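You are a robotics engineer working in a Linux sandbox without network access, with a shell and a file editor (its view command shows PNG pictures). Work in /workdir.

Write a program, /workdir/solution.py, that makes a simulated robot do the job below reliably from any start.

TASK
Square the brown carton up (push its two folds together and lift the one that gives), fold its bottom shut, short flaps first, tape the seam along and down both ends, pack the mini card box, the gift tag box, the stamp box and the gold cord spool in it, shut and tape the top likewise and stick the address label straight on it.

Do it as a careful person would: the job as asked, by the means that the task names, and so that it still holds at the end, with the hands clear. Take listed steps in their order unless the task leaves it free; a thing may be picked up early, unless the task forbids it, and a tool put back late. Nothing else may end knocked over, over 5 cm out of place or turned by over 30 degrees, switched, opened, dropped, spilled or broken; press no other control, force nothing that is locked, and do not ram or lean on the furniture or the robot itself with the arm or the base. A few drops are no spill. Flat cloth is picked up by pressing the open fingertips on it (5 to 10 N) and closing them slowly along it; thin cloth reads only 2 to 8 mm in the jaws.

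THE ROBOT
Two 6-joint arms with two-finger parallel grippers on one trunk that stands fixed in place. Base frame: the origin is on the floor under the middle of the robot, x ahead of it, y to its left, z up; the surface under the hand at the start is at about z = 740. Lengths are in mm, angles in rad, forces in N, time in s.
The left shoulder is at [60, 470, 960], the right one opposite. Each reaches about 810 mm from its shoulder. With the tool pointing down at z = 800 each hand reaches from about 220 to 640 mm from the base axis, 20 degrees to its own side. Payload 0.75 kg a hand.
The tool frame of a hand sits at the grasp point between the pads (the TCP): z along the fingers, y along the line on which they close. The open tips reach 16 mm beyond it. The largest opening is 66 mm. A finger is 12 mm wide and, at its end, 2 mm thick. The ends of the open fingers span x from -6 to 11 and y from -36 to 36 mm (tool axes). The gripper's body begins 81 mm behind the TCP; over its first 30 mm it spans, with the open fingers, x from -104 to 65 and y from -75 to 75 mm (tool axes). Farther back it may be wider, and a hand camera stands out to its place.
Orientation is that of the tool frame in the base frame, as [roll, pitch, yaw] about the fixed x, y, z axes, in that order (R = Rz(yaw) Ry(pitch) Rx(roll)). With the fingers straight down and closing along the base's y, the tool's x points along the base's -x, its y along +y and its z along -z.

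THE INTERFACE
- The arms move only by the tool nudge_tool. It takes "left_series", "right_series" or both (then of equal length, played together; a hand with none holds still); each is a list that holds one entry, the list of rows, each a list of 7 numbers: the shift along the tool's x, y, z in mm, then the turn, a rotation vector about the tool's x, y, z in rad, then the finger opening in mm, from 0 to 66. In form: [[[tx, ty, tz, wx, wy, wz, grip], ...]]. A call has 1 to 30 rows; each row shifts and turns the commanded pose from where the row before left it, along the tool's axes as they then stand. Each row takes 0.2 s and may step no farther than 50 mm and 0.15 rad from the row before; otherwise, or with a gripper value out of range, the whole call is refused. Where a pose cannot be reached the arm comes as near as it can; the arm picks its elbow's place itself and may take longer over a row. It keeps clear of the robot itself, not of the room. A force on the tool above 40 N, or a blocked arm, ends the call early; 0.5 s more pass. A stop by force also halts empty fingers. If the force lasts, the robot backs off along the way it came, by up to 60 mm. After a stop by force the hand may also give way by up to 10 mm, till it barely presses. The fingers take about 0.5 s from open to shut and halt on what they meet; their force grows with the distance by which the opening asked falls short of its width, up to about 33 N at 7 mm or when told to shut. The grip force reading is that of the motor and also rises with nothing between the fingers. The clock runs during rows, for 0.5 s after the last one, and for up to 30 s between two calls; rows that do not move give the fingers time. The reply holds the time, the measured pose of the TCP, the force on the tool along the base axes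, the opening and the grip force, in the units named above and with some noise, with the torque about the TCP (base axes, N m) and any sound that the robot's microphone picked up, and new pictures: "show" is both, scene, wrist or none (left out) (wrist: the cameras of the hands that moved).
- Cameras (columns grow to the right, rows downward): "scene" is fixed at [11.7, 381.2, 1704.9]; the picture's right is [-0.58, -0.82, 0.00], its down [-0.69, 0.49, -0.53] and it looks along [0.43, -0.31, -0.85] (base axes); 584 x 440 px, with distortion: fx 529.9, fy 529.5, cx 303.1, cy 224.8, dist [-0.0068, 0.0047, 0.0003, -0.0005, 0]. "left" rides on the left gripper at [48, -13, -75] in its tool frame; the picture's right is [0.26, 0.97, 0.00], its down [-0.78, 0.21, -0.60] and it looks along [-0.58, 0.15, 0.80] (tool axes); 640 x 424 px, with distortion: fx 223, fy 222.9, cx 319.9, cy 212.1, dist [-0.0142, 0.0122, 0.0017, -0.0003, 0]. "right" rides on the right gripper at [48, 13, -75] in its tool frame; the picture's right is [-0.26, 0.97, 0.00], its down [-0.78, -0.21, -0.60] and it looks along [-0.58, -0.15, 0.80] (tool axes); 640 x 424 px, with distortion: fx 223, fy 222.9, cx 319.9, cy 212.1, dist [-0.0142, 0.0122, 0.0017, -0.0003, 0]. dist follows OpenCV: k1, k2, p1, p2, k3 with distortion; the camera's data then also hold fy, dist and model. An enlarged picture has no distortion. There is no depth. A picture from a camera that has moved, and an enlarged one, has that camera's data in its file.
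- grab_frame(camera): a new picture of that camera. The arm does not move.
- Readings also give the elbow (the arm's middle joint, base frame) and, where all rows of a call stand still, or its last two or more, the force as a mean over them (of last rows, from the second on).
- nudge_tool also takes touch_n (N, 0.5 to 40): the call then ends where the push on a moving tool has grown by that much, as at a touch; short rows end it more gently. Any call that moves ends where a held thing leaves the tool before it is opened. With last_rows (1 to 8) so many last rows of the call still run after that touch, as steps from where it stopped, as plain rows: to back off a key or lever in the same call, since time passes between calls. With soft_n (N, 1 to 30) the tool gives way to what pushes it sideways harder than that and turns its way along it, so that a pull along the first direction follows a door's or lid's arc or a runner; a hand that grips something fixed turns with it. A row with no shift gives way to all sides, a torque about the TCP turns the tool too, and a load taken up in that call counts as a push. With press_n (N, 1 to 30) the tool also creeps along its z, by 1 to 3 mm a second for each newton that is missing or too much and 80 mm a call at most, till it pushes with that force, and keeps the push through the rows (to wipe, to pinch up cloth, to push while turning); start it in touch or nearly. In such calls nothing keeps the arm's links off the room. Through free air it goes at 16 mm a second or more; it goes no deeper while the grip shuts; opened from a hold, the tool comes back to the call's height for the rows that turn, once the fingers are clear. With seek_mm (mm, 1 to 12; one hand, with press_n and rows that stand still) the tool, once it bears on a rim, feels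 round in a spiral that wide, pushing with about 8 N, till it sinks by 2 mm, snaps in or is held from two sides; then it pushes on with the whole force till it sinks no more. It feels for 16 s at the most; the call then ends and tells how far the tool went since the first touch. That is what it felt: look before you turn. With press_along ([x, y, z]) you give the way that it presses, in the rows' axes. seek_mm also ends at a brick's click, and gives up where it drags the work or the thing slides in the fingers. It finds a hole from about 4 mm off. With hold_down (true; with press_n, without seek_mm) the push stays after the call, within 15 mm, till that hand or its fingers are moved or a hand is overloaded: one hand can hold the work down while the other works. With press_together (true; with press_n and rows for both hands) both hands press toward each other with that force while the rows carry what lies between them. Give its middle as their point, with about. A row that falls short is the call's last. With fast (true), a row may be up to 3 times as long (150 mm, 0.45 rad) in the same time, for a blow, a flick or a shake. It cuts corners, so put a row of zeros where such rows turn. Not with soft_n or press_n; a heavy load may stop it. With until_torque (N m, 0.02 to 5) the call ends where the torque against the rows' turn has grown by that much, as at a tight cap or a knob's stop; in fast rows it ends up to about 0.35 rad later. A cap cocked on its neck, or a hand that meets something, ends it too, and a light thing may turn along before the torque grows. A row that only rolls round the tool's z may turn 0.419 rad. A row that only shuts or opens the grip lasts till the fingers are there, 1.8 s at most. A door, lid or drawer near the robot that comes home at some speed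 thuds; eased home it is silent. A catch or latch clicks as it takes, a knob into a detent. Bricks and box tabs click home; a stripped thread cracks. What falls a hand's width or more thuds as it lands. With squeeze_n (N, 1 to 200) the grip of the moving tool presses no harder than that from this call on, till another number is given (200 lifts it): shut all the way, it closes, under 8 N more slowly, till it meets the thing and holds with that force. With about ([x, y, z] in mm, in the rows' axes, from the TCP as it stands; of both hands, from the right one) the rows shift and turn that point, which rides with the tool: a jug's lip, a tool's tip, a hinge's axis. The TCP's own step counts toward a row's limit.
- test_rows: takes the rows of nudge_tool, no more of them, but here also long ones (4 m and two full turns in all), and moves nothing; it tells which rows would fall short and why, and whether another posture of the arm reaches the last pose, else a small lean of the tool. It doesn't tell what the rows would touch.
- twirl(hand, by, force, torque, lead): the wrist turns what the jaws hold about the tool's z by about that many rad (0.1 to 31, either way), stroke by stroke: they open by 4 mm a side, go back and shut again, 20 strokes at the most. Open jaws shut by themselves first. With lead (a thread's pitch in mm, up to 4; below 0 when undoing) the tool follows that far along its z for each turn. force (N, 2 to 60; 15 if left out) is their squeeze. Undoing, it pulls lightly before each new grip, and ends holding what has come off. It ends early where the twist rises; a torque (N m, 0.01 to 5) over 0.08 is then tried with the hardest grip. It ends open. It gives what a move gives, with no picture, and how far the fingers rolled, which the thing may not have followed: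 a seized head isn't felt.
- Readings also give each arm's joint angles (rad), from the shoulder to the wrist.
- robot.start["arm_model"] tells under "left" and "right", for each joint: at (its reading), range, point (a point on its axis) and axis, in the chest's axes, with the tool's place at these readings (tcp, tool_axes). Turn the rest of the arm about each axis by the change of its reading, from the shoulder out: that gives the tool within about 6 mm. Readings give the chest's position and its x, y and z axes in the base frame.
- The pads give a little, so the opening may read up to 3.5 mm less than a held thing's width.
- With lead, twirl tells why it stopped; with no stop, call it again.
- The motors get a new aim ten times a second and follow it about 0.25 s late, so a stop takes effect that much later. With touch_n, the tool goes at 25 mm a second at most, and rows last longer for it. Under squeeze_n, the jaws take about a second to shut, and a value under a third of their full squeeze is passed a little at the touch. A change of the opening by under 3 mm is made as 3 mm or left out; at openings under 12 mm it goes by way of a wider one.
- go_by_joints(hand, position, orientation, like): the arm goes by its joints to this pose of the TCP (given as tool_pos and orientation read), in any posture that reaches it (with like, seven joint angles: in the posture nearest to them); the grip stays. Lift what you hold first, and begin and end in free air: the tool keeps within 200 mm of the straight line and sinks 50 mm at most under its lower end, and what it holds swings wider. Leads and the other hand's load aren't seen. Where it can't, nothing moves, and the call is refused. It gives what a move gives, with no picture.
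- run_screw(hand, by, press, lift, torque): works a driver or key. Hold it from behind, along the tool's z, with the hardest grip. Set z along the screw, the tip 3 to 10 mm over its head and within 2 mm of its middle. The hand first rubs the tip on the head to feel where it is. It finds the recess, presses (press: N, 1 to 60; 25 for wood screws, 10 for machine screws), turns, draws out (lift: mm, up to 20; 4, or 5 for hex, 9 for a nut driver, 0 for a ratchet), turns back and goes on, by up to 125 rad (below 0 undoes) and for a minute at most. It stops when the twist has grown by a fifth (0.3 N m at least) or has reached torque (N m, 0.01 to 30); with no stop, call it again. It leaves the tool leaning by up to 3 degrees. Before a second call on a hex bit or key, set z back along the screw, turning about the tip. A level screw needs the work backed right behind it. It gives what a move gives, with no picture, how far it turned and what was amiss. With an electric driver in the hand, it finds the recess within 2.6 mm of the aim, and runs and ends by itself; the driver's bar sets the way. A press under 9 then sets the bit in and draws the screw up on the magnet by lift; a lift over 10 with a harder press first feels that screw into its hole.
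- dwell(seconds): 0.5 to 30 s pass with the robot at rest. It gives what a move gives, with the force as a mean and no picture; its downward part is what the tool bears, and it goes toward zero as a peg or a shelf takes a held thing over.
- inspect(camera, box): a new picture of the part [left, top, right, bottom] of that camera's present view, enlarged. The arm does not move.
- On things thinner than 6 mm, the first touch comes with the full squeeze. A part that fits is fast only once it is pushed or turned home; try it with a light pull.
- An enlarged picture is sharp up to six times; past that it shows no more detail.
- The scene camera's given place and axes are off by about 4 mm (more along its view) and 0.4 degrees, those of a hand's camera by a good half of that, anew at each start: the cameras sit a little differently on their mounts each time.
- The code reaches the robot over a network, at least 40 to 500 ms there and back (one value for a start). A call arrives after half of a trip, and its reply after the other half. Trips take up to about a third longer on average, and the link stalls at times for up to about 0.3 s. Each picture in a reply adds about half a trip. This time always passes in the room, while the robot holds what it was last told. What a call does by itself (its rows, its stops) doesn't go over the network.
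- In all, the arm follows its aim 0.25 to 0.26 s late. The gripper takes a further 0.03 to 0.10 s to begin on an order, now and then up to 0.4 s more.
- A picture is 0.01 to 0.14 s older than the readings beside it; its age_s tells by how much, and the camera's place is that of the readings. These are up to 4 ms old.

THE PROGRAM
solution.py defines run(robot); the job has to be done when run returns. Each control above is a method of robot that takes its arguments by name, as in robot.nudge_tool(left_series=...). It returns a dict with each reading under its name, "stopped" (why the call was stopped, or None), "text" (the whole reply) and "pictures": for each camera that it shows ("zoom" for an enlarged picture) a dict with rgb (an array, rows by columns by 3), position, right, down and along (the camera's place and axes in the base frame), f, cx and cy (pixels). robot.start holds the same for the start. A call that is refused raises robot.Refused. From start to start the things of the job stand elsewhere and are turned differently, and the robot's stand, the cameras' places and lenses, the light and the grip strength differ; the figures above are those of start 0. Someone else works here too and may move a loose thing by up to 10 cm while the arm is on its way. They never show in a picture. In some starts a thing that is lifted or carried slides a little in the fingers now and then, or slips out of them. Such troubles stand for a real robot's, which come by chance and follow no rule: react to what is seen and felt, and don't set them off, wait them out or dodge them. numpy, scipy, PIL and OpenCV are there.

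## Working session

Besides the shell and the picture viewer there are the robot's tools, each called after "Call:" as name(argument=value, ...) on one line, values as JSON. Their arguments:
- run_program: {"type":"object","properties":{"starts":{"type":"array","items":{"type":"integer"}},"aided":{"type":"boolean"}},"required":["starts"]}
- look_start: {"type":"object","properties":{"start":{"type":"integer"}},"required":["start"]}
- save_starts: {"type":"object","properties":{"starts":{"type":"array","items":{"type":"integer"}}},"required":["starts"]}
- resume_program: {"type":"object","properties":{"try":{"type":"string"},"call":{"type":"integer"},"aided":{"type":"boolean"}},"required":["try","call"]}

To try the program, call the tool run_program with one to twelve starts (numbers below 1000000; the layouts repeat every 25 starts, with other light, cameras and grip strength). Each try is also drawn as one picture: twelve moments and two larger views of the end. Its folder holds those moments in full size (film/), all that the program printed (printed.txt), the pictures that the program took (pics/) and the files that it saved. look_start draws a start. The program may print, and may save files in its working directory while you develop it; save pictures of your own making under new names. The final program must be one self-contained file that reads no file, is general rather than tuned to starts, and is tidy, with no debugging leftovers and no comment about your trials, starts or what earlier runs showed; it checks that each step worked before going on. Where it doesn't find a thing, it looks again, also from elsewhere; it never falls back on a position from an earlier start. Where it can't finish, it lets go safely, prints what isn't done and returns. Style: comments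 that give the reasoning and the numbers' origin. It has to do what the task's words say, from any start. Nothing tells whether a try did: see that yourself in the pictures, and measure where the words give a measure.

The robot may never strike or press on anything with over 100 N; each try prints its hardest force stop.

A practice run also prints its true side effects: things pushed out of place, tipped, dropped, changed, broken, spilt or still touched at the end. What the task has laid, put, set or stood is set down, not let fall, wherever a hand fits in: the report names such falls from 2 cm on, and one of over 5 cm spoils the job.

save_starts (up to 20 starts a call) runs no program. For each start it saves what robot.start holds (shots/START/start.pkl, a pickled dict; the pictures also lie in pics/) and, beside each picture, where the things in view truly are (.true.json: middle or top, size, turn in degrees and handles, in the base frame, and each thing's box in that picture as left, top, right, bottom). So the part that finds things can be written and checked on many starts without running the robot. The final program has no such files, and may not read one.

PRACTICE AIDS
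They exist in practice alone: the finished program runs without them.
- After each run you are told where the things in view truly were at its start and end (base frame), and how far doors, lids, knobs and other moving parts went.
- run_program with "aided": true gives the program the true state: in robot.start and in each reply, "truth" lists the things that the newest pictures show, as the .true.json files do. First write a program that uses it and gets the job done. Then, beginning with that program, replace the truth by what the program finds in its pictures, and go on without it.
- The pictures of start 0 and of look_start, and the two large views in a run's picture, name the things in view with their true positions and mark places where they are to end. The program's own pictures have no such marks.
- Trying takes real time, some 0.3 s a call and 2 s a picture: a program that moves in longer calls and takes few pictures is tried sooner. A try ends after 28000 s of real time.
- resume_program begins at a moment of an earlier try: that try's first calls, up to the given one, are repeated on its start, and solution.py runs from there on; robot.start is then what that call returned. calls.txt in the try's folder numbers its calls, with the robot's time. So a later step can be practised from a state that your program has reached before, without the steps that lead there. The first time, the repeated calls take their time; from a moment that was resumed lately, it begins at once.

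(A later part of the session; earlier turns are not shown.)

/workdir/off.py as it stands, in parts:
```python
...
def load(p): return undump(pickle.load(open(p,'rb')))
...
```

```bash
cd /workdir && cat src/h_job.py
```

```text
# ---------------------------------------------------------------------------
# The job.
# ---------------------------------------------------------------------------
GIVE = 1.8      # mm by which an aim must lie beyond a surface for each newton of push


class Job:
    def __init__(self, robot):
        self.rig = Rig(robot)
        self.carton = None
        self.things = {"table": [box(np.eye(4), [-300, -1500, TABLE - 200], [1500, 1500, TABLE])],
                       "stand": [box(np.eye(4), [-300, -640, 0], [180, 640, 840])]}

    # -- Getting about ------------------------------------------------------

    def scene(self, carton=None, without=(), more=(), other=None):
        """What an arm has to keep clear of; other is (hand, pose or None) for the other arm."""
        carton = carton or self.carton
        boxes = [b for name, some in self.things.items() if name not in without for b in some] + list(more)
        if carton is not None and "carton" not in without:
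            boxes += carton.boxes()
        if other is not None:
            arm = self.rig.arms[other[0]]
            other = arm_balls(arm, arm.aim_q if other[1] is None else arm.solve(other[1]))
        return Obstacles(boxes, other)

    def pick(self, hand, options, path, scenes, what, width=0.0):
        cost, choice = choose(self.rig.arms[hand], options, path, scenes, width)
        if choice is None:
            raise Trouble("the %s hand has no room to %s" % (hand, what))
        NOTE("pick", what, hand, cost, choice)
        if cost > 3: WHY(self.rig.arms[hand], path(choice), scenes, width)
        return choice

    def travel(self, **poses):
        """Bring the hands to these poses by free ways: both at once, unless they would meet."""
        rig = self.rig
        goals = {h: rig.arms[h].solve(T) for h, T in poses.items()}
        if len(goals) == 2:
            joints = rig.rows_of(**{h: route(rig.arms[h], q, self.scene()) for h, q in goals.items()})
            (a, radii_a, _), (b, radii_b, _) = (arm_balls(rig.arms[h], joints[h]) for h in HANDS)
            apart = np.array([(cdist(p, q) - radii_a[:, None] - radii_b).min() for p, q in zip(a, b)])
            if apart.min() > min(40, apart[0] - 1, apart[-1] - 1):
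                return self.ran(rig.play(joints))
        for h, q in goals.items():
            way = route(rig.arms[h], q, self.scene(other=(HANDS[h == "left"], None)))
            self.ran(rig.play(rig.rows_of(**{h: way})))

    def ran(self, through):
        if not through:
            raise Trouble("an arm met something that it should not have")

    def approach(self, back=50.0, speed=100.0, **poses):
        """Travel to just behind these poses, then go in along the fingers."""
        self.travel(**{h: T @ pose(-back * Z) for h, T in poses.items()})
        self.ran(self.rig.move(speed=speed, rest=1, **poses))

    def park(self, *hands):
        """Hands up and out to their sides."""
        down = axes(-Z, x=-X)
        self.travel(**{h: pose([300, self.rig.arms[h].chain.side * 470, 1060], down) for h in hands or HANDS})

    # -- Squaring -----------------------------------------------------------

    def square_up(self):
        rig, C = self.rig, self.carton.floor()
        way = C[:3, :3]
        # skew, distance of the fingertip from the fold that stays down, elevation of the fingers (degrees, mm, degrees)
        sweep = np.array([[0, 148, 55], [10, 147, 53], [20, 146, 50], [35, 143, 44], [50, 140, 38], [65, 138, 33],
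                          [80, 138, 30], [92, 138, 30], [104, 138, 32], [116, 138, 35]], float)
        scenes = [self.scene(lying_carton(C, max(2, skew) * DEG)) for skew in sweep[:, 0]]

        def pin(R, y=-128.5, z=BOARD + 1.5):
            return tip_pose(at(C, [35, y, z]), R)

        def lifting(choice, preload=True):
            place, steep, bearing, side = choice
            poses = []
            for skew, r, elevation in sweep:
                elevation = (elevation + steep * max(0, 1 - skew / 50)) * DEG
                z = way @ (np.cos(elevation) * level(np.pi - bearing * DEG) - np.sin(elevation) * Z)
                r = r if preload else max(r, 166 - skew / 8)
                point = [LONG / 2, place, -1 if preload else 3] + ry(-skew * DEG) @ [r, 0, -BOARD * np.sin(skew * DEG)]
                poses.append(tip_pose(at(C, point), axes(z, y=side * Z)) @ pose([0, side * OPEN / 2, 0]))
            return poses

        options = stances(way @ [0, 1, -1], 30, closing=Z, step=5)
        R = self.pick("left", options, lambda R: [pin(R)] * len(scenes), scenes, "hold the carton down")
        options = [((abs(place + 35) / 60) ** 2 + (steep / 20) ** 2 + (bearing / 40) ** 2, (place, steep, bearing, side))
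                   for place in (-72, -55, -35, 0, 35, 70) for steep in (0, 7, 14, 20) for bearing in range(-20, 51, 10) for side in (1, -1)]
        choice = self.pick("right", options, lambda c: lifting(c, False), scenes, "lift the fold", OPEN)
        arc = lifting(choice)
        outside = shifted(arc[0], way @ [22, 0, 8])
        rig.left.grip, rig.right.grip = 0, OPEN
        self.travel(left=pin(R, -160, 45), right=shifted(outside, 70 * Z))
        rig.move(left=pin(R, -148, 10), right=outside, speed=80)
        rig.move(left=pin(R, -148, -6), speed=25, rest=2)
        height = lambda: at(rig.left.now, TIP * Z)[2] - TABLE
        floor = height()
        rig.move(left=[pin(R, -148, floor + 4.5), pin(R, -139, floor + 4.5)], speed=20, rest=2)
        error = height() - floor - 4.5
        NOTE("floor", floor, error)
        rig.move(left=pin(R, -123, floor + 4.5 - error), speed=20, rest=1)
        NOTE("in", height() - floor)
        rig.move(left=pin(R, -122, floor - 11), speed=20, rest=1)
        NOTE("down", height() - floor)
        TELL(self, "pin")
        rig.move(right=[shifted(outside, -9 * Z), arc[0]], speed=25, rest=1)
        TELL(self, "wedge")
        rig.move(right=arc[1:3], speed=40, rest=1)
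        TELL(self, "20")
        rig.move(right=arc[3:5], speed=60, rest=1)
        TELL(self, "50")
        rig.move(right=arc[5:8], speed=60, rest=1)
        TELL(self, "92")
        self.arc, self.C, self.R = arc, C, R

    # -- Turning the carton -------------------------------------------------

    def facing(self, pair, *cartons):
        """Which of the two walls of a pair each hand works on: the one that looks toward its shoulder."""
        toward = sum(c.wall(pair)[:3, 0] @ Y for c in cartons or [self.carton])
        return {"left": pair + 2 * (toward < 0), "right": pair + 2 * (toward >= 0)}

    def carry(self, pair, spot, cartons):
        """Pinch two walls between the shut fingertips, at this spot (y and z of the carton), and take them along."""
        rig, walls = self.rig, self.facing(pair, *cartons)
        scenes = [self.scene(c) for c in cartons]
        spins = [wrap(heading(c.T[:3, 0]) - heading(cartons[0].T[:3, 0])) for c in cartons]

        def holding(hand, choice, depth=0.0):
            R, follow = choice
            point = [BOARD / 2 + 2 - depth, spot[0] * (1, -1)[walls[hand] // 2], spot[1]]
            return [tip_pose(at(c.wall(walls[hand]), point), rz(follow * spin) @ R) for c, spin in zip(cartons, spins)]

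        choices = {}
        for h, wall in walls.items():
            options = []
            for follow in (1, 0.5, 0)[:1 + 2 * (abs(spins[-1]) > 0.2)]:
                inward = rz((1 - follow) * spins[-1] / 2) @ -cartons[0].wall(wall)[:3, 0]
                options += [(cost + 0.2 * (1 - follow), (R, follow)) for cost, R in stances(inward - 0.35 * Z, 45, step=15)]
            choices[h] = self.pick(h, options, lambda c: holding(h, c), scenes, "take hold of the carton")
            rig.arms[h].grip = 0
        self.approach(back=40, **{h: holding(h, c, -10)[0] for h, c in choices.items()})
        rig.settle(*HANDS, tries=1)
        paths = {h: holding(h, c, 6 * GIVE) for h, c in choices.items()}
        rig.move(speed=30, rest=1, **{h: p[0] for h, p in paths.items()})
        TELL(self, "squeezed")
        for k in range(1, len(cartons), 3):
            rig.move(speed=80, **{h: p[k:k + 3] for h, p in paths.items()})
            TELL(self, "  plan %s" % np.round(cartons[min(k + 2, len(cartons) - 1)].T[2, :3] / DEG), cartons[min(k + 2, len(cartons) - 1)])
        rig.move(speed=40, rest=1, **{h: shifted(p[-1], -2 * Z) for h, p in paths.items()})
        self.carton = cartons[-1]
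        away = {h: holding(h, c, -10)[-1] for h, c in choices.items()}
        rig.move(speed=60, **{h: [T, T @ pose(-40 * Z)] for h, T in away.items()})
        self.carton = TELL(self, "turned")

    def roll(self, rising, reach, place, bearing):
        """A quarter turn about the long axis, after which the way `rising` (carton's frame) points up.

        Two fingertips make a free pivot. They hold the short walls `reach` mm off the middle of gravity, so the
        lifted carton tips by its own weight, till it hangs a little beyond the angle at which its lowest edge passes
        under the pivot. That edge is then set on the table, and the carton is rolled over it.
        """
        carton = self.carton
        up = np.round(carton.T[2, :3])
        corners, middle = at(inv(carton.T), box_corners(carton.boxes())), at(inv(carton.T), carton.middle())
        edge = corners[np.argmin(corners @ (up + rising))]
        for hang in np.arange(40, 90) * DEG:
            pivot = middle + reach * (rising + up / np.tan(hang))
            if hang > np.arctan2((pivot - edge) @ rising, (pivot - edge) @ up) + 16 * DEG:
                break
        axis = np.cross(rising, up)
        spin = rz(wrap(bearing - heading(carton.T[:3, 0])))
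        last = carton.but(T=pose([*place, 0], spin @ carton.T[:3, :3] @ rot(axis * np.pi / 2))).on_table()
        landing = [last.but(T=last.T @ turn_about(edge, axis * (a - np.pi / 2))) for a in np.linspace(hang - 6 * DEG, np.pi / 2, 4)]
        ahead = at(last.T, pivot) - at(landing[0].T, pivot)
        hanging = shifted(last.T @ turn_about(edge, axis * (hang - np.pi / 2)), -ahead * [0.8, 0.8, 0])
        lifting = []
        for s in np.linspace(0, 1, 7)[1:]:
            R = rz(s * heading(spin[:, 0])) @ carton.T[:3, :3] @ rot(axis * s * hang)
            way = (1 - s) * at(carton.T, pivot) + s * at(hanging, pivot)
            lifting.append(carton.but(T=pose(way - R @ pivot, R)).on_table(14 * (s == 1)))
        NOTE("roll", pivot, hang / DEG)
        self.carry(0, pivot[1:], [carton] + lifting + landing)

    def stand_up(self, place, bearing):
        """Raise the lying carton by its upper flap, so that this end comes on top; the other end slides on the table."""
        rig, carton = self.rig, self.carton
        wall = 1 if carton.T[2, 1] > 0 else 3
        axis, spin = np.cross(carton.T[:3, 2], Z), wrap(bearing - heading(carton.T[:3, 0]))
        cartons = []
        for s in np.linspace(0, 1, 10):
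            way = carton.T[:3, 3] + s * np.r_[place - carton.T[:2, 3], 0]
            cartons.append(carton.but(T=pose(way, rz(s * spin) @ rot(unit(axis) * s * np.pi / 2) @ carton.T[:3, :3])).on_table())
        scenes = [self.scene(c, without=["carton"], more=[b for k, b in enumerate(c.boxes()) if k != 3 * wall + 1]) for c in cartons]

        def holding(choice):
            aside, slant, side = choice
            grasp = pose([0, aside, FLAP - 10], axes(rx(slant * DEG) @ -Z, y=side * X))
            return [c.flap(wall) @ grasp for c in cartons]

        def path(choice):
            poses = holding(choice)
            return [poses[0] @ pose(-45 * Z)] + poses

        options = [((aside / 50) ** 2 + (slant / 45) ** 2, (aside, slant, side))
                   for aside in range(-60, 61, 20) for slant in range(-50, 51, 10) for side in (1, -1)]
        choice = self.pick("right", options, path, scenes[:1] + scenes, "take the carton by a flap", 30.0)
        poses = holding(choice)
        rig.right.grip = 36
        self.approach(back=45, right=poses[0])
        rig.settle("right", tries=1)
        rig.fingers(right=0, squeeze=15, rows=6)
        TELL(self, "gripped")
        for k in range(1, len(cartons), 3):
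            rig.move(speed=100, rest=1, right=poses[k:k + 3])
            TELL(self, "  plan %s" % np.round(cartons[k + 2].T[:3, 3]), cartons[k + 2])
        self.carton = cartons[-1]
        rig.fingers(right=36)
        rig.move(speed=80, right=poses[-1] @ pose(-45 * Z))
        self.carton = TELL(self, "stood")

    def slew(self, pair, place, bearing):
        """Turn and shift the standing carton, hung from above its middle."""
        T, spin = self.carton.T, wrap(bearing - heading(self.carton.T[:3, 0]))
        steps = [self.carton.but(T=pose(T[:3, 3] + s * np.r_[place - T[:2, 3], 0] + lift * Z, rz(s * spin) @ T[:3, :3]))
                 for s, lift in [(0, 0)] + [(s, 6) for s in np.linspace(0, 1, 6)] + [(1, 0)]]
        self.carry(pair, (0, 28 * np.sign(T[2, 2])), steps)

    # -- Flaps --------------------------------------------------------------

    def plan_fold(self, pair, angles):
        """Tool poses for both hands that push a pair of flaps through these angles (degrees)."""
        carton, walls, paths = self.carton, self.facing(pair), {}
        fence = box(carton.wall(pair) @ pose(-(LONG, SHORT)[pair] / 2 * X), [-3, -300, -100], [0, 300, 400])
        scenes = [self.scene(carton.but(folds={pair: a * DEG, pair + 2: a * DEG}), more=[fence]) for a in angles]
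        for h, wall in walls.items():
            W = carton.wall(wall)[:3, :3]

            def pushing(choice, depth=0.0):
                R, rise, reach, aside = choice
                return [tip_pose(at(carton.flap(wall, a * DEG), [BOARD / 2 + 2 - depth * np.clip(a / 15, 0, 1), aside, reach]),
                                 rot(W[:, 1] * -rise * DEG * max(0, a) / angles[-1]) @ R) for a in angles]

            options = [(cost + rise / 100 + (62 - reach) / 40 + abs(aside) / 40, (R, rise, reach, aside))
                       for cost, R in stances(W @ [-0.75, 0, -1], 30, step=15) for rise in (0, 20) for reach in (62, 50) for aside in (0,)]
            paths[h] = pushing(self.pick(h, options, pushing, scenes, "fold a flap"), 12)
        return paths

    def grips(self, hand, wall, asides, cartons, other=None):
        """Cost and tool poses for holding a flap between the pads while the carton passes through these states."""
        scenes = [self.scene(c, without=["carton"], more=[b for k, b in enumerate(c.boxes()) if k != 3 * wall + 1], other=other)
                  for c in cartons]

        def path(choice):
            aside, slant, side = choice
            poses = [c.flap(wall) @ pose([0, aside, FLAP - 10], axes(rx(slant * DEG) @ -Z, y=side * X)) for c in cartons]
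            return [poses[0] @ pose(-45 * Z)] + poses

        options = [(cost + (slant / 45) ** 2, (aside, slant, side)) for cost, aside in asides for slant in range(-50, 51, 10) for side in (1, -1)]
        cost, choice = choose(self.rig.arms[hand], options, path, scenes[:1] + scenes, 30.0)
        NOTE("grip", hand, wall, cost, choice)
        return cost, choice and path(choice)[1:]

    def fold_short(self, hand, held, angles):
        rig, carton = self.rig, self.carton
        holder = HANDS[hand == "left"]
        wall = self.facing(0)[hand]
        W = carton.wall(wall)[:3, :3]
        corner = 1 if held == (wall + 1) % 4 else -1
        hold = self.grips(holder, held, [((80 - a) / 100, corner * a) for a in (40, 60, 80)], [carton])[1][0]
        scenes = [self.scene(carton.but(folds={wall: a * DEG}), other=(holder, hold)) for a in angles]

        def pushing(choice):
            lean, last, twist, aside = choice
            poses = []
            for a in angles:
                z = W @ [-np.tan(np.interp(a, [0, angles[-1]], [32, last]) * DEG), corner * np.tan(lean * DEG), -1]
                point = [BOARD / 2 + 2, corner * np.interp(a, [30, 80], [63, aside]), 66]
                poses.append(tip_pose(at(carton.flap(wall, a * DEG), point), axes(z, y=rz(twist * DEG) @ W[:, 0])))
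            return poses

        options = [(abs(lean - 25) / 30 + last / 40 + (50 - aside) / 30, (lean, last, twist + half, aside)) for lean in (15, 25, 35)
                   for last in (0, 10, 20) for twist in (-30, -15, 0, 15, 30) for half in (0, 180) for aside in (50, 40, 25)]
        poses = pushing(self.pick(hand, options, pushing, scenes, "fold a short flap"))
        rig.arms[holder].grip, rig.arms[hand].grip = 36, 0
        self.approach(back=45, **{holder: hold, hand: poses[0]})
        rig.settle(holder, tries=1)
        rig.fingers(squeeze=20, rows=6, **{holder: 0})
        for a, T in zip(angles[1:], poses[1:]):
            force = -np.interp(a, [0, 15, 135], [0, 4.5, 8]) * carton.flap(wall, a * DEG)[:3, 0]
            rig.move(speed=50, rest=1, **{hand: rig.arms[hand].pressing(T, force), holder: rig.arms[holder].pressing(hold, -force * [1, 1, 0])})
            TELL(self, "a%d" % a)
            NOTE("miss", np.round(rig.arms[hand].now[:3, 3] - T[:3, 3]), np.round(rig.arms[holder].now[:3, 3] - hold[:3, 3]))
        rig.call("dwell", seconds=5)
        TELL(self, "creased")
        rig.move(speed=80, rest=1, **{hand: [poses[-3], poses[-3] @ pose(-100 * Z)], holder: hold})
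        rig.fingers(**{holder: 36})
        rig.move(speed=80, rest=1, **{holder: hold @ pose(-45 * Z)})
        self.carton = TELL(self, "off")

    def swing(self, place, bearing):
        """Turn and shift the standing carton by one of its long flaps."""
        rig, T = self.rig, self.carton.T
        spin = wrap(bearing - heading(T[:3, 0]))
        steps = [self.carton.but(T=pose(T[:3, 3] + s * np.r_[place - T[:2, 3], 0] + 3 * (0 < s < 1) * Z, rz(s * spin) @ T[:3, :3]))
                 for s in np.linspace(0, 1, 6)]
        plans = [(*self.grips(h, wall, [((a / 50) ** 2, a) for a in (-40, -20, 0, 20, 40)], steps, other=(HANDS[h == "left"], None)), h)
                 for h in HANDS for wall in (1, 3)]
        _, poses, hand = min(plans, key=lambda plan: plan[0])
        rig.arms[hand].grip = 36
        self.approach(back=45, **{hand: poses[0]})
        rig.fingers(squeeze=20, rows=6, **{hand: 0})
        rig.move(speed=80, rest=1, **{hand: poses[1:]})
        self.carton = steps[-1]
        rig.fingers(**{hand: 36})
        rig.move(speed=80, **{hand: poses[-1] @ pose(-45 * Z)})
        self.carton = TELL(self, "swung")

    def seam_hold(self, place, lean, width):
        """Tool pose with a fingertip on each long flap, at this place along the seam."""
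        T = self.carton.T
        far = T[:3, 0] * np.sign(T[0, 0])
        return [tip_pose(T[:3, 3] + place * far + (WALL_HALF[1] + BOARD + 1) * Z, axes(np.sin(lean * DEG) * far - np.cos(lean * DEG) * Z, y=s * T[:3, 1]))
                for s in (1, -1)]

    # -- Tape ---------------------------------------------------------------

    def plan_gun(self, G):
        """The grip, and tool poses from the lying gun to the gun upright in the air; it is tipped up over its nose."""
        nose = at(G, [5, -8, -GUN_HEIGHT])

        def raising(choice, shares=(0.33, 0.65)):
            tilt, lean, elevation, veer = choice
            upright = rotvec(gun_pose(Z, elevation, rz(veer * DEG) @ -G[:3, 0])[:3, :3] @ G[:3, :3].T)
            poses = [turn_about(nose, upright * s) @ G @ gun_grip(tilt) for s in (*shares, 1)]
            return [G @ turn_about([0, 31, -10], lean * DEG * X) @ gun_grip(tilt)] + poses[:-1] + [shifted(poses[-1], [-20, 0, 110])]

        options = [(abs(tilt) / 15 + lean / 5 + abs(elevation - 45) / 40 + abs(veer + 15) / 50, (tilt, lean, elevation, veer))
                   for tilt in (0, -5, -10) for lean in range(2, 15) for elevation in (45, 60) for veer in (0, -15, -30)]
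        choice = self.pick("right", options, raising, self.scene(without=["gun"]), "take up the tape gun", 22.0)
        return gun_grip(choice[0]), raising(choice, np.linspace(0.02 * choice[1], 0.65, 10))

    def bend_wrist(self, flipped):
        """High above the table, let the right wrist go over to its other posture."""
        arm = self.rig.right
        T = pose([400, -380, 1080], axes([0.2, 0.5, -0.8], y=-Y if arm.flipped else Y))
        self.travel(right=T)
        arm.flipped = flipped
        self.ran(self.rig.jump("right", arm.solve(T @ pose(R=rz(np.pi)))))

    def take_gun(self):
        rig, arm = self.rig, self.rig.right
        arm.grip = 44
        if not arm.flipped:
            self.bend_wrist(True)
        self.grip, poses = self.plan_gun(self.G)
        self.travel(right=poses[0] @ pose(-90 * Z))
        del self.things["gun"]
        rig.move(right=poses[0] @ pose(-35 * Z), rest=1)
        rig.settle("right")
        rig.move(right=poses[0], speed=60, rest=1)
        rig.settle("right")
        rig.fingers(right=0, squeeze=200)
        middle = at(inv(self.grip), GUN_MIDDLE)
        arm.load = (0.25, middle)
        rig.move(right=poses[1:-1], speed=80, spin=0.4, rest=1)
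        arm.load = (0.45, middle)
        arm.carried = np.c_[at(inv(self.grip), gun_balls()[:, :3]), gun_balls()[:, 3:]]
        rig.move(right=poses[-1], speed=80, spin=0.4, rest=1)

    def seam_frame(self):
        """Frame on the middle of the shut end, with x along the seam and away from the robot."""
        T = self.carton.T
        return pose(T[:3, 3] + (WALL_HALF[1] + BOARD) * Z, axes(Z, x=T[:3, 0] * np.sign(T[0, 0])))

    def gun_aim(self, S, along, up, elevation, push_along=0.0, push_up=0.0):
        """The aim that has the roller's middle at this place of the seam frame, pushing with this force."""
        G = gun_pose(at(S, [along, 0, up]), elevation, -S[:3, 0])
        force = S[:3, :3] @ [push_along, 0, push_up]
        # Beyond 0.4 N m the handle prises the jaws apart, and the gun turns in them by 25 degrees for each N m.
        held = at(G, GUN_HELD)
        torque = G[:3, 2] @ (np.cross(G[:3, 3] - held, -force) + np.cross(at(G, GUN_MIDDLE) - held, -4.4 * Z)) / 1000
        T = G @ turn_about(GUN_HELD, -np.sign(torque) * max(0.0, abs(torque) - 0.4) * 25 * DEG * Z) @ self.grip
        return self.rig.right.pressing(T, force, at(inv(T), G[:3, 3]))

    def put_gun(self):
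        rig, arm = self.rig, self.rig.right
        grip, poses = self.plan_gun(self.G)
        poses = [T @ inv(grip) @ self.grip for T in poses]
        self.travel(right=poses[-1])
        rig.move(right=poses[-2], speed=80, spin=0.4)
        arm.load, arm.carried = (0.25, arm.load[1]), None
        rig.move(right=poses[-3::-1], speed=80, spin=0.4, rest=1)
        arm.load = None
        rig.fingers(right=44)
        rig.move(right=poses[0] @ pose(-90 * Z), speed=100)
        self.things["gun"] = gun_boxes(self.G)
```

```bash
cd /workdir && cat src/x_dev.py src/x_truth.py src/x_exp.py src/x_main.py; for r in 036 037 043 044 045; do echo "=== $r"; sed -n '/^def run/,$p' runs/${r}_start10/solution.py; done; cat fake.py dry.py off.py
```

```text
import re, pickle, os, sys, json, traceback, time as _time
np.set_printoptions(linewidth=200, suppress=True, precision=2)
_dbg = []
def DEBUG(d): _dbg.append(d)
class Spy:
    """Counts calls and keeps the newest truth."""
    def __init__(self, robot, n=0):
        self._r, self.n, self.start, self.Refused, self.truth, self.log = robot, n, robot.start, robot.Refused, {}, []
        self._take(robot.start)
    def _take(self, r):
        self.last = r
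        if 'time_s' in r: self.t = r['time_s']
        if r.get('pictures'):
            self.fresh = {t['name']: t for t in r.get('truth') or []}
            self.truth.update(self.fresh)
    def __getattr__(self, name):
        f = getattr(self._r, name)
        def g(**kw):
            r = f(**kw); self.n += 1; self._take(r)
            extra = [l for l in r['text'].split('\n') if not re.fullmatch(r'stops so far: \d+, the hardest at \d+ N', l) and not l.startswith(('left_', 'right_', 'time_s', 'chest', 'left joints', 'right joints'))]
            if name == 'nudge_tool' and extra: print('   [call %d] %s' % (self.n, ' | '.join(extra)[:300]))
            return r
        return g
def dump(obj):
    if isinstance(obj, (Rig, Arm, Chain, View)) or type(obj).__name__ in ('Job', 'Carton', 'Gun'):
        return ('#obj', type(obj).__name__, {k: dump(v) for k, v in obj.__dict__.items() if k not in ('robot', 'left', 'right')})
    if isinstance(obj, dict): return {k: dump(v) for k, v in obj.items()}
    if isinstance(obj, (list, tuple)): return type(obj)(dump(v) for v in obj)
    return obj
def undump(d):
    if isinstance(d, tuple) and len(d) == 3 and isinstance(d[0], str) and d[0] == '#obj':
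        o = object.__new__(globals()[d[1]]); o.__dict__.update(undump(d[2]))
        if d[1] == 'Arm': o.__dict__.setdefault('flipped', False)
        if d[1] == 'Rig': o.left, o.right = o.arms['left'], o.arms['right']
        return o
    if isinstance(d, dict): return {k: undump(v) for k, v in d.items()}
    if isinstance(d, (list, tuple)): return type(d)(undump(v) for v in d)
    return d

def checkpoint(job, name):
    """Save the state so that a later run can resume here."""
    n = job.rig.robot.n
    pickle.dump(dump(dict(job=job, n=n, truth=job.rig.robot.truth)), open('ck_%s.pkl' % name, 'wb'))
    print('== checkpoint %s at call %d, t=%.1f' % (name, n, job.rig.robot.t))
def restore(robot, run, name):
    d = undump(pickle.load(open('/workdir/runs/%s/ck_%s.pkl' % (run, name), 'rb')))
    job = d['job']; job.rig.robot = Spy(robot, d['n']); job.rig.robot.truth = d['truth'] | job.rig.robot.truth
    for h, a in job.rig.arms.items():
        was = a.read_q; a.read(robot.start)
        if np.abs(was - a.read_q).max() > 0.01: print('!! resume mismatch', h, was, a.read_q)
    return job
def keep(name, obj): pickle.dump(dump(obj), open(name + '.pkl', 'wb'))
def tell(rig, label='', look=True):
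    """Print the carton's true state."""
    if look: rig.look('scene')
    T = rig.robot.fresh; s = label + ' [%d]' % rig.robot.n
    if 'brown carton' in T: c = T['brown carton']; s += ' C %s yaw %s tilt %s' % (c['centre'], c['yaw'], c['tilt'])
    if 'brown carton inside' in T: s += ' in %s' % T['brown carton inside']['top']
    for n, t in sorted(T.items()):
        if 'now' in t and abs(t['now']) > 0.5 and n not in ('brown carton back wall',): s += ' %s=%d' % (''.join(w[0] if w not in ('back',) else 'K' for w in n.split()[2:]), t['now'])
    for h, a in rig.arms.items(): s += ' |%s d%s F%s w%.0f' % (h[0], np.round(a.now[:3, 3] - a.aim[:3, 3]), np.round(a.force), a.width)
    print(s)
def gun_truth(rig):
    t = rig.robot.fresh.get('red tape gun'); return t and {k: t[k] for k in ('centre', 'yaw', 'tilt', 'handles') if k in t}

_log = []
_play = Rig.play
def _logged(self, joints, **o):
    r = _play(self, joints, **o); L = getattr(self.robot, 'last', None)
    if L:
        for h, a in self.arms.items(): _log.append((h, a.read_q, a.chain.inverse(a.command, a.read_q), np.r_[L[h + '_ft_force'], L[h + '_moment']], a.chain.jacobian(a.read_q), a.chain.weight(a.read_q, a.load)))
        pickle.dump(_log, open('log.pkl', 'wb'))
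    return r
Rig.play = _logged

WALLS = ('right', 'back', 'left', 'front')
def sym(c, k):
    """the 4 relabelings of a carton (each is its own inverse)"""
    if k & 1: c = c.upended()
    if k & 2: c = Carton(c.T @ pose(R=rz(np.pi)), c.skew, c.folds[:, [2, 3, 0, 1]])
    return c
def true_carton(guess, T):
    def res(x, c0):
        c = Carton(c0.T @ pose(x[:3], rot(x[3:6] / 100)), c0.skew + x[6] / 100, c0.folds); r = [x * 0.003]
        for i, w in enumerate(WALLS):
            t = T.get('brown carton' if i == 3 else 'brown carton %s wall' % w)
            if t: r.append(c.wall(i)[:3, 3] - t['centre'])
            if t and 'axis' in t: r.append(30 * np.cross(c.T[:3, 2], t['axis']))
            if t and i in (0, 2): r.append([2 * (c.skew / DEG - t['now'])])
            if t and i == 1: r.append([2 * (180 - c.skew / DEG - t['now'])])
            for e, n in enumerate(('bottom', 'top')):
                t = T.get('brown carton %s %s flap' % (w, n))
                if t: r += [c.flap(i, end=e)[:3, 3] - t['pivot'], 0.5 * (at(c.flap(i, t['now'] * DEG, e), [0, 0, 40]) - t['centre'])]
        return np.concatenate(r)
    fits = [(least_squares(res, np.zeros(7), args=(sym(guess, k),), method='lm' if len(res(np.zeros(7), guess)) > 7 else 'trf'), k) for k in range(4)]
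    f, k = min(fits, key=lambda f: f[0].cost + 1e-3 * (f[0].x ** 2).sum()); c0 = sym(guess, k); x = f.x
    c = Carton(c0.T @ pose(x[:3], rot(x[3:6] / 100)), c0.skew + x[6] / 100, c0.folds); seen = np.zeros((2, 4))
    for i, w in enumerate(WALLS):
        for e, n in enumerate(('bottom', 'top')):
            t = T.get('brown carton %s %s flap' % (w, n))
            if t: c.folds[e, i] = t['now'] * DEG; seen[e, i] = 1
    return sym(c, k), sym(Carton(c.T, c.skew, seen), k).folds, f.cost
def cstr(c, seen=np.ones((2, 4))):
    f = lambda e: ','.join('%d' % round(a / DEG) if s else '?' for a, s in zip(c.folds[e], seen[e]))
    return 'K%s hd %.0f up%s skew %.0f F0[%s] F1[%s]' % (np.round(c.T[:3, 3]), heading(c.T[:3, 0]) / DEG, np.round(c.T[2, :3] / DEG), c.skew / DEG, f(0), f(1))
def TELL(job, label, guess=None, look=True):
    rig = job.rig
    if look: rig.look('scene')
    c, seen, cost = true_carton(guess or job.carton, rig.robot.fresh)
    s = '%s [%d] %s' % (label, rig.robot.n, cstr(c, seen)) + (' cost %.0f' % cost if cost > 12 else '')
    for h, a in rig.arms.items(): s += ' |%s d%s w%.0f' % (h[0], np.round(a.now[:3, 3] - a.aim[:3, 3]), a.width)
    print(re.sub(r'\.(?=[ \]])', '', re.sub(r' +', ' ', s)).replace('[ ', '[').replace('-0 ', '0 ').replace('-0]', '0]'))
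    return c
def NOTE(*a):
    def f(v):
        if isinstance(v, np.ndarray) and v.shape == (3, 3): return 'z%s y%s' % (np.round(v[:, 2], 2), np.round(v[:, 1], 2))
        if isinstance(v, tuple): return '(' + ','.join(f(u) for u in v) + ')'
        return '%.2f' % v if isinstance(v, float) else str(v)
    print('  ', *map(f, a))
def true_things(job, T):
    fr = lambda t: pose([*t['centre'][:2], TABLE], rz(t['yaw'] * DEG))
    for n, k, top in (('goods tray', 'tray', 40), ('label feeder', 'feeder', 78), ('shirt basket', 'basket', 125)):
        if n in T: s = np.array(T[n]['size']) / 2; job.things[k] = [box(fr(T[n]), [-s[0], -s[1], 0], [s[0], s[1], top])]
    if 'red tape gun' in T: job.G = fr(T['red tape gun']) @ pose([142, -48.5, 30]); job.things['gun'] = gun_boxes(job.G)
    if 'brown carton' in T and job.carton is None: job.carton = lying_carton(fr(T['brown carton']), 2 * DEG)
def leaflet_box(job, P):
    m = np.median(P, 0); n = np.linalg.svd(P - m)[2][2]; n *= -np.sign(n[0])
    job.things['leaflet'] = [box(pose(m, axes(n, y=Z)), [-230, -170, -5], [230, 170, 5])]
def WHY(arm, poses, scenes, width=0.0):
    Q = []
    for T in poses: Q.append(arm.solve(T))
    M, r, w = arm_balls(arm, Q, width); out = []
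    for k, (m, q) in enumerate(zip(M, Q)):
        sc = scenes if isinstance(scenes, Obstacles) else scenes[k]
        s = r + w - sc.distance(m); i = s.argmax()
        if s[i] > 1 or strain(arm, q) > 0.3: out.append('#%d short %.0f ball%s at%s strain %.1f%s' % (k, s[i], np.round(at(inv(poses[k]), m[i])).astype(int), np.round(m[i]).astype(int), strain(arm, q), np.round(q / DEG).astype(int)))
    for o in out[:4]: print('      ', re.sub(' +', ' ', o))
def tip(p,z,x=None,y=None): return tip_pose(p,axes(z,x=x,y=y))
def gunpose(p,eps,t=-X):
    a=np.cross(Z,t); return pose(p,axes(a,x=-(np.cos(eps*DEG)*t+np.sin(eps*DEG)*Z)))
def gerr(job):
    rig=job.rig; g=gun_truth(rig); G=rig.right.now@inv(job.grip)
    if g:
        c,h=at(inv(G),g['centre']),at(inv(G),g['handles'][0]); d=c-h
        print('      gun err',np.round(c-[-142,48.5,-1]),'swivel %.1f pry %.1f'%(np.arctan2(d[2],d[0])/DEG,np.arctan2(d[1],d[0])/DEG-10.25),'roller',np.round(G[:3,3]))
def gfix(job,look=False,take=True):
    rig=job.rig
    if look: rig.look('scene')
    g=gun_truth(rig)
    if not g: print('no gun'); return
    H=rig.right.now; P=at(inv(H),[g['centre'],g['handles'][0]]); P0=np.array([[-142,48.5,-1],[-236,33,-1]]); g0=gun_grip(0)
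    def f(x):
        G=inv(g0)@pose(x[:3])@turn_about(GUN_HELD,[0,x[3]/100,x[4]/100]); return G
    x=least_squares(lambda x:np.r_[(at(f(x),P0)-P).ravel(),x[:3]*.1],np.zeros(5)).x
    job.grip=inv(f(x)) if take else job.grip; c=job.carton; far=c.T[:3,0]*np.sign(c.T[0,0]); F=pose(c.T[:3,3],axes(Z,x=far)); G=inv(F)@H@f(x)
    print('      gun t%.0f'%rig.robot.t,np.round(x[:3]),'swivel %.1f pry %.1f'%(-x[3]/100/DEG,x[4]/100/DEG),'roller',np.round(G[:3,3]),'axis',np.round(G[:3,2]/DEG),'elev %.0f'%(np.arctan2(-G[2,0],G[0,0])/DEG),'F',rig.right.force)
def run(robot):
    job=restore(robot,'044_start10','down'); rig=job.rig; L,R=rig.left,rig.right
    S=job.seam_frame()
    def go(*w,speed=40): rig.move(right=[job.gun_aim(S,*p) for p in w],speed=speed,rest=1)
    go((-125,-52,45,5),(-128,-52,60,5)); go((-170,-50,55),(-170,60,60))
    rig.move(left=L.now@pose(-60*Z)); job.carton=TELL(job,'taped'); gfix(job)
    job.park('left'); job.put_gun(); job.bend_wrist(False); job.park('right'); job.carton=TELL(job,'put'); print(gun_truth(rig))
    checkpoint(job,'taped')
    for h,s in (('left',-1),('right',1)):
        arm=rig.arms[h]; target=at(S,[s*113,0,-20])
        opts=[(c,(e,roll)) for c,e in [(abs(y)/100+abs(z-60)/100,at(S,[s*250,y,z])) for y in (-120,-60,0,60,120) for z in (60,100,140)] for roll in range(-90,91,30)]
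        f=lambda o:[gaze(arm,o[0],target,-20*DEG,o[1]*DEG)]
        job.travel(**{h:f(job.pick(h,opts,f,job.scene(),'look',66.))[0]}); rig.call('dwell',seconds=.5)
        rig.look(h,[target+d for d in (-50,50)]); job.park(h)
=== 036
def run(robot):
    job=restore(robot,'032_start10','up'); rig=job.rig
    job.swing(np.array([400,0]),-90*DEG)
    job.fold_short('left',1,[-10,15,35,60,90,110,125,140])
    checkpoint(job,'s1')
    assert job.carton.folds[0,2]>0.7 or 'FakeRig' in globals()
    job.fold_short('right',1,[-10,15,35,60,90,110,125,140])
    rig.look('scene',box_corners(job.carton.boxes()))
    checkpoint(job,'short')
    assert job.carton.folds[0,0]>0.7 or 'FakeRig' in globals()
    job.park()
    job.swing(np.array([425,0]),-35*DEG)
    checkpoint(job,'swung')
    A=[-10,8,15,25,40,60,80,90]
    P=job.plan_fold(1,A)
    rig.left.grip=rig.right.grip=0
    job.approach(**{h:p[0] for h,p in P.items()})
    for k in range(1,len(A)):
        rig.move(speed=50,rest=2,**{h:p[k] for h,p in P.items()}); TELL(job,'a%d'%A[k])
    rig.call('dwell',seconds=4); job.carton=TELL(job,'held')
    rig.look('scene',box_corners(job.carton.boxes()))
    checkpoint(job,'long')
=== 037
def run(robot):
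    job=restore(robot,'036_start10','long'); rig=job.rig; L,R=rig.left,rig.right
    c=job.carton; T=c.T; far=T[:3,0]*np.sign(T[0,0]); side=np.cross(Z,far); K=T[:3,3]
    print(job.things.keys())
    # right slides toward the far end
    rig.move(right=shifted(R.aim,50*far),speed=60)
    rig.move(left=shifted(L.aim,70*Z+50*side),speed=80); job.carton=TELL(job,'left off')
    hold=min(job.seam_hold(-40,40,36),key=lambda T:-T[2,0] if 0 else T[2,0]*0+np.abs(L.chain.inverse(T,flip=False)[5]))
    NOTE(hold[:3,:3],np.round(L.chain.inverse(hold,flip=False)/DEG))
    L.grip=36
    rig.move(left=[shifted(hold,60*Z+35*side)],speed=100)
    rig.move(left=[shifted(hold,30*Z+15*side),L.pressing(hold,-16*Z)],speed=60,rest=2); TELL(job,'fork')
    rig.move(right=R.now@pose(-80*Z),speed=80,rest=2); job.carton=TELL(job,'right off')
    NOTE('miss',L.now[:3,3]-hold[:3,3])
    checkpoint(job,'held')
    job.take_gun(); TELL(job,'gun'); gerr(job)
    gp=lambda s,z,e: gun_pose(K+s*far+z*Z,e,-far)@job.grip
    job.travel(right=gp(165,10,105))
    rig.move(right=gp(135,4,105),speed=60,rest=1); rig.settle('right'); TELL(job,'near'); gerr(job)
    checkpoint(job,'near')
    zoom=lambda: rig.look('scene',[K+100*far+30*Z+d for d in (-60,60)])
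    zoom()
    pt=at(inv(job.grip),[0,0,0])
    rig.move(right=R.pressing(gp(125,4,105),-4*far,pt),speed=30,rest=3); TELL(job,'press'); gerr(job); zoom()
    for s,z,e,f in ((125,30,105,-4*far),(125,54,100,-4*far),(121,63,90,-3*far-3*Z),(110,66,75,-6*Z),(70,66,55,-6*Z)):
        rig.move(right=R.pressing(gp(s,z,e),f,pt),speed=40,rest=2); TELL(job,'s%d z%d'%(s,z)); gerr(job); zoom()
    checkpoint(job,'top')
=== 043
def run(robot):
    job=restore(robot,'042_start10','hover'); rig=job.rig; L,R=rig.left,rig.right
    S=job.seam_frame()
    def go(*w,speed=40,look=True):
        rig.move(right=[job.gun_aim(S,*p) for p in w],speed=speed,rest=1)
        if not look: return
        a,b=arm_balls(L,L.q),arm_balls(R,R.q,22); d=(cdist(a[0][0],b[0][0])-a[1][:,None]-b[1]).min()
        TELL(job,'%s gap %.0f'%(w[-1],d)); gfix(job,False,False)
    zoom=lambda s: rig.look('scene',[at(S,[s,0,-20])+d for d in (-60,60)])
    lz=lambda: rig.look('left',[at(S,[113,0,25])+d for d in (-45,45)])
    rig.move(right=job.gun_aim(S,145,-45,108),rest=1); rig.settle('right')
    go((125,-45,108,-4)); go((125,-45,108,-5.5))
    go((125,-8,108,-5.5))
    go((125,0,105,-2.5),(124,10,102,-1.5),(118,19,102,-0.5),(102,19,100)); lz()
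    go((100,12,100,0,-7),(20,12,95,0,-7),look=False)
    rig.move(left=[L.now@pose(-15*Z),shifted(L.now@pose(-30*Z),at(S,[-10,70,30])-S[:3,3])],speed=80,rest=1)
    L.grip=0
    side=job.pick('left',stances(S[:3,:3]@[0,-1,-1],20),lambda Rm:[tip_pose(at(S,[30,55,2]),Rm)],job.scene(without=['carton'],other=('right',None)),'hold')
    hold=tip_pose(at(S,[30,55,2]),side)
    rig.move(left=[hold@pose(-50*Z),shifted(hold,10*Z),L.pressing(hold,-14*Z)],speed=100,rest=1)
    go((-40,12,80,0,-7),(-108,12,50,0,-7),speed=60)
    checkpoint(job,'edge')
    go((-120,12,45,0,-3),(-140,10,35),(-140,-10,30))
    go((-125,-10,30,2.5),(-125,-10,30,5))
    go((-125,-50,30,5)); zoom(-100)
    checkpoint(job,'down')
    for e in (45,55,65,75): go((-125-max(0,e-51)*.4,-50,e,5))
    zoom(-100)
    go((-160,-40,60)); zoom(-100); rig.look('right'); rig.look('scene')
=== 044
def run(robot):
    job=restore(robot,'043_start10','edge'); rig=job.rig; L,R=rig.left,rig.right
    S=job.seam_frame()
    def go(*w,speed=40,look=True):
        rig.move(right=[job.gun_aim(S,*p) for p in w],speed=speed,rest=1)
        if not look: return
        a,b=arm_balls(L,L.q),arm_balls(R,R.q,22); d=(cdist(a[0][0],b[0][0])-a[1][:,None]-b[1]).min()
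        rig.look('scene'); print(w[-1],'gap %.0f'%d,np.round(R.now[:3,3]-R.aim[:3,3])); gfix(job,False,False)
    zoom=lambda s: rig.look('scene',[at(S,[s,0,-20])+d for d in (-60,60)])
    go((-122,12,45,0,-5),(-145,10,35),(-145,-10,30),(-138,-38,30)); zoom(-100)
    go((-125,-38,30,2.5)); go((-125,-38,30,5))
    go((-125,-52,30,5)); zoom(-100)
    checkpoint(job,'down')
    for e in (45,55,65,75): go((-125-max(0,e-51)*.4,-52,e,5))
    zoom(-100)
    go((-170,-50,60)); zoom(-100); rig.look('right'); rig.look('scene')
=== 045
def run(robot):
    job=restore(robot,'044_start10','down'); rig=job.rig; L,R=rig.left,rig.right
    S=job.seam_frame()
    def go(*w,speed=40): rig.move(right=[job.gun_aim(S,*p) for p in w],speed=speed,rest=1)
    go((-125,-52,45,5),(-128,-52,60,5)); go((-170,-50,55),(-170,60,60))
    rig.move(left=L.now@pose(-60*Z)); job.carton=TELL(job,'taped'); gfix(job)
    job.park('left'); job.put_gun(); job.bend_wrist(False); job.park('right'); job.carton=TELL(job,'put'); print(gun_truth(rig))
    checkpoint(job,'taped')
    for h,s in (('left',-1),('right',1)):
        arm=rig.arms[h]; target=at(S,[s*113,0,-20])
        opts=[(c,(e,roll)) for c,e in [(abs(y)/100+abs(z-60)/100,at(S,[s*250,y,z])) for y in (-120,-60,0,60,120) for z in (60,100,140)] for roll in range(-90,91,30)]
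        f=lambda o:[gaze(arm,o[0],target,-20*DEG,o[1]*DEG)]
        job.travel(**{h:f(job.pick(h,opts,f,job.scene(),'look',66.))[0]}); rig.call('dwell',seconds=.5)
        rig.look(h,[target+d for d in (-50,50)]); job.park(h)
# a stand-in robot without physics: arms go exactly where told. For checking plans offline.
exec(open('/workdir/off.py').read())
class FakeRig(Rig):
    def call(self, control, **kw): return {'stopped': None}
    def jump(self, h, q): a = self.arms[h]; print('  jump', np.round(a.aim_q / DEG), np.round(q / DEG)); a.aim_q = q; a.read_q = q - a.offset; return True
    def look(self, *a, **k): return None
    def play(self, joints, **o):
        n = len(next(iter(joints.values()))); self.rows = getattr(self, 'rows', 0) + n + 4 * int(np.ceil(n / 30))
        for h, qs in joints.items():
            a = self.arms[h]
            for q in qs:
                if a.chain.room(q) < 0.02: print('  !! limit', h, np.round(q / DEG)); break
            for p, q in zip([a.aim_q] + list(qs), qs):
                if np.abs(p - q).max() > 0.3: print('  !! jump', h, np.round(p / DEG), np.round(q / DEG)); break
            a.aim_q = qs[-1]; a.read_q = qs[-1] - a.offset
        return True
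def fakejob(n):
    start = pickle.load(open('/workdir/shots/%d/start.pkl' % n, 'rb'))
    class R: pass
    r = R(); r.start = start; job = Job(r); job.rig.__class__ = FakeRig
    T = {}
    for f in glob.glob('/workdir/shots/%d/pics/000_*.true.json' % n):
        for t in json.load(open(f))['things']: T[t['name']] = t
    if 'brown carton' not in T: return None
    c = T['brown carton']
    T.setdefault('red tape gun', dict(centre=[c['centre'][0] + 15, c['centre'][1] - 365, 0], yaw=0))
    if 'address label' in T: l = T['address label']; T.setdefault('label feeder', dict(centre=[l['centre'][0] + 25, l['centre'][1] - 5, 0], yaw=l['yaw'], size=[120, 118, 75]))
    true_things(job, T); job.truth = T
    job.things['leaflet'] = [box(pose([max(770, c['centre'][0] + 340), 0, 873], axes([-0.9, 0, 0.42], y=Z)), [-300, -150, -5], [300, 150, 5])]
    return job
def TELL(job, label, guess=None, look=True): return guess or job.carton
# dry run of x_main without physics
exec(open('/workdir/fake.py').read())
class _R: n=0; t=0; truth={}; fresh={}
def restore(robot,run,name):
    d=load('/workdir/runs/%s/ck_%s.pkl'%(run,name)); job=d['job']; job.rig.__class__=FakeRig; job.rig.robot=_R(); job.rig.robot.truth=d['truth']; return job
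def checkpoint(job,name): print('ck',name,'rows',getattr(job.rig,'rows',0))
def keep(*a): pass
def gerr(job): pass
def gfix(job,look=0,take=0): pass
exec(open('/workdir/src/x_main.py').read())
t=_time.time(); run(None); print('cpu %.1f'%(_time.time()-t))
# offline access to the library
import os
for _p in sorted(os.listdir('/workdir/src')):
    if _p.endswith('.py') and (_p[0]<'x' or _p in('x_dev.py','x_truth.py','x_exp.py')): exec(compile(open('/workdir/src/'+_p).read(),'/workdir/src/'+_p,'exec'))
def load(p): return undump(pickle.load(open(p,'rb')))
def save(name,ims,cols=3,scale=1):
    H=max(i.shape[0] for i in ims); W=max(i.shape[1] for i in ims)
    ims=[cv2.copyMakeBorder(i,0,H-i.shape[0],0,W-i.shape[1],0) for i in ims]
    while len(ims)%cols: ims.append(np.zeros((H,W,3),np.uint8))
    m=np.vstack([np.hstack(ims[i:i+cols]) for i in range(0,len(ims),cols)])
    if scale!=1: m=cv2.resize(m,None,fx=scale,fy=scale,interpolation=cv2.INTER_AREA if scale<1 else cv2.INTER_CUBIC)
    cv2.imwrite('/workdir/v/'+name+'.png',m[:,:,::-1])
def dots(im,uv,c=(0,255,255),r=1):
    for u in np.reshape(uv,(-1,2)):
        if abs(u).max()<3e3: cv2.circle(im,(int(u[0]*16),int(u[1]*16)),int(r*16),c,-1,cv2.LINE_AA,4)
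import glob
if 'Job' not in globals():
    class Job: pass
def pic(path,rig,name):
    from dv import loadpic
    p=loadpic(path)
    if name=='scene': return View(p,rig.scene_pose,name)
    a=rig.arms[name]; q=a.chain.inverse(camera_pose(p)@inv(a.camera),flip=False)
    return View(p,a.chain.forward(q+a.offset)@a.camera@a.mount,name)
def rect(v,T,xr,yr,st=0.5,grid=20):
    """view drawn on the x-y plane of T, with a grid"""
    u,w=np.meshgrid(np.arange(xr[0],xr[1],st),np.arange(yr[1],yr[0],-st)); im=sample(v.rgb,v.project(at(T,np.stack([u,w,0*u],-1)))).copy()
    ov=im.copy()
    for x in range(int(np.ceil(xr[0]/grid))*grid,xr[1],grid):
        c=int((x-xr[0])/st); ov[:,c]=(0,255,255); cv2.putText(im,str(x),(c+1,10),0,0.33,(255,255,255),1)
    for y in range(int(np.ceil((yr[0]+1)/grid))*grid,yr[1]+1,grid):
        c=int((yr[1]-y)/st); ov[c]=(0,255,255); cv2.putText(im,str(y),(1,c-1),0,0.33,(255,255,255),1)
    return cv2.addWeighted(im,0.75,ov,0.25,0)
```

```bash
cd /workdir && ls runs/045_start10 runs/045_start10/pics | head -40; cat runs/045_start10/printed.txt | tail -20; python3 - <<'E'
import json
d=json.load(open('/workdir/shots/10/pics/000_scene.true.json'))
for t in d['things']: print(json.dumps(t))
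print([k for k in d])
E
```

```text
runs/045_start10:
calls.txt
ck_taped.pkl
film
film.png
log.pkl
pics
printed.txt
solution.py

runs/045_start10/pics:
277_zoom.json
277_zoom.png
281_scene.json
281_scene.png
292_scene.json
292_scene.png
295_zoom.json
295_zoom.png
299_zoom.json
299_zoom.png
   [call 232] heard: snap
taped [235] K[429 -12 871] hd -34 up[0 0 57] skew 92 F0[90,90,90,90] F1[0,?,?,?] |l d[-1 0 -1] w0 |r d[0 2 -1] w24
      gun t425 [16. -7. -3.] swivel -2.0 pry -7.3 roller [-184.   -2.   96.] axis [ -2. -57.   1.] elev 68 F [-0.1  1.8 -9.4]
   pick take up the tape gun right 5.67 (0,7,45,-15)
       #0 short 7 ball[80 13 15] at[ 560 -374 754] strain 1.2[ 11 33 101 -170 -45 4]
put [245] K[429 -13 871] hd -34 up[0 0 57] skew 92 F0[?,?,?,?] F1[?,?,?,?] |l d[-2 0 0] w0 |r d[1 0 2] w44
{'centre': [516.0, -334.0, 769.0], 'yaw': 8.0, 'tilt': 0, 'handles': [[426.0, -365.0, 769.0]]}
== checkpoint taped at call 245, t=454.4
   pick look left 0.13 ([227.75 123.25 985.23],90)
   pick look right 0.79 ([ 599.21 -216.77  985.23],-90)
{"name": "brown carton", "centre": [498.0, 40.0, 742.0], "size": [220.0, 101.0, 4.0], "yaw": -90.0, "tilt": 0, "foot_top_z": [740.0, 743.0]}
{"name": "mini card box", "centre": [588.0, 295.0, 761.0], "size": [120.0, 56.0, 34.0], "yaw": -88.0, "tilt": 0, "foot_top_z": [744.0, 778.0], "box": [284, 91, 321, 134]}
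{"name": "brown carton inside", "top": [453.0, 40.0, 823.0], "size": [208.0, 148.0], "yaw": -90.0}
{"name": "gift tag box", "centre": [498.0, 290.0, 758.0], "size": [104.0, 54.0, 28.0], "yaw": -93.0, "tilt": 0, "foot_top_z": [744.0, 772.0], "box": [258, 105, 283, 143]}
{"name": "stamp box", "centre": [410.0, 338.0, 759.0], "size": [70.0, 48.0, 30.0], "yaw": -86.0, "tilt": 0, "foot_top_z": [744.0, 774.0]}
{"name": "gold cord spool", "centre": [410.0, 243.0, 761.0], "size": [46.0, 46.0, 34.0], "yaw": 90.0, "tilt": 0, "foot_top_z": [744.0, 778.0]}
{"name": "address label", "centre": [447.0, -495.0, 815.0], "size": [76.0, 114.0, 0.0], "yaw": -90.0, "tilt": 0, "foot_top_z": [814.0, 816.0], "box": [354, 361, 424, 419]}
{"name": "goods tray", "centre": [498.0, 295.0, 745.0], "size": [190.0, 270.0, 10.0], "yaw": -90.0, "tilt": 0, "foot_top_z": [740.0, 750.0], "box": [214, 90, 329, 166]}
{"name": "brown carton back bottom flap", "centre": [407.0, -120.0, 751.0], "handles": [[374.0, -156.0, 751.0]], "moves": "turns", "axis": [0.0, -1.0, 0.0], "pivot": [447.0, -120.0, 751.0], "now": 0.0, "shut_open": [90.0, 0.0], "box": [265, 217, 332, 302]}
{"name": "brown carton right bottom flap", "centre": [411.0, -150.0, 745.0], "handles": [[378.0, -124.0, 744.0]], "moves": "turns", "axis": [0.0, 1.0, -0.03], "pivot": [451.0, -150.0, 745.0], "now": -0.0, "shut_open": [90.0, 0.0], "box": [301, 291, 332, 302]}
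{"name": "brown carton front bottom flap", "centre": [407.0, 40.0, 742.0], "handles": [[374.0, 76.0, 742.0]], "moves": "turns", "axis": [0.0, 1.0, 0.0], "pivot": [447.0, 40.0, 742.0], "now": 0.0, "shut_open": [90.0, 0.0], "box": [244, 181, 296, 248]}
{"name": "brown carton left bottom flap", "centre": [411.0, 70.0, 748.0], "handles": [[378.0, 44.0, 749.0]], "moves": "turns", "axis": [0.0, -1.0, 0.03], "pivot": [451.0, 70.0, 748.0], "now": 0.0, "shut_open": [90.0, 0.0], "box": [245, 171, 296, 226]}
{"name": "brown carton back wall", "centre": [498.0, -120.0, 751.0], "moves": "turns", "axis": [-1.0, 0.0, 0.0], "pivot": [498.0, -230.0, 749.0], "now": 178.0, "shut_open": [90.0, 0.0], "box": [296, 203, 373, 292]}
{"name": "brown carton right wall", "centre": [498.0, -150.0, 745.0], "moves": "turns", "axis": [-1.0, 0.0, 0.0], "pivot": [498.0, -70.0, 743.0], "now": 2.0, "shut_open": [90.0, 0.0], "box": [334, 277, 371, 292]}
{"name": "brown carton left wall", "centre": [498.0, 70.0, 748.0], "moves": "turns", "axis": [-1.0, 0.0, 0.0], "pivot": [498.0, -10.0, 749.0], "now": 2.0, "shut_open": [90.0, 0.0], "box": [275, 159, 332, 216]}
{"name": "brown carton back top flap", "centre": [589.0, -120.0, 751.0], "handles": [[622.0, -120.0, 751.0]], "moves": "turns", "axis": [0.0, 1.0, 0.0], "pivot": [549.0, -120.0, 751.0], "now": 0.0, "shut_open": [90.0, 0.0], "box": [335, 194, 404, 275]}
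['time_s', 'things']
```

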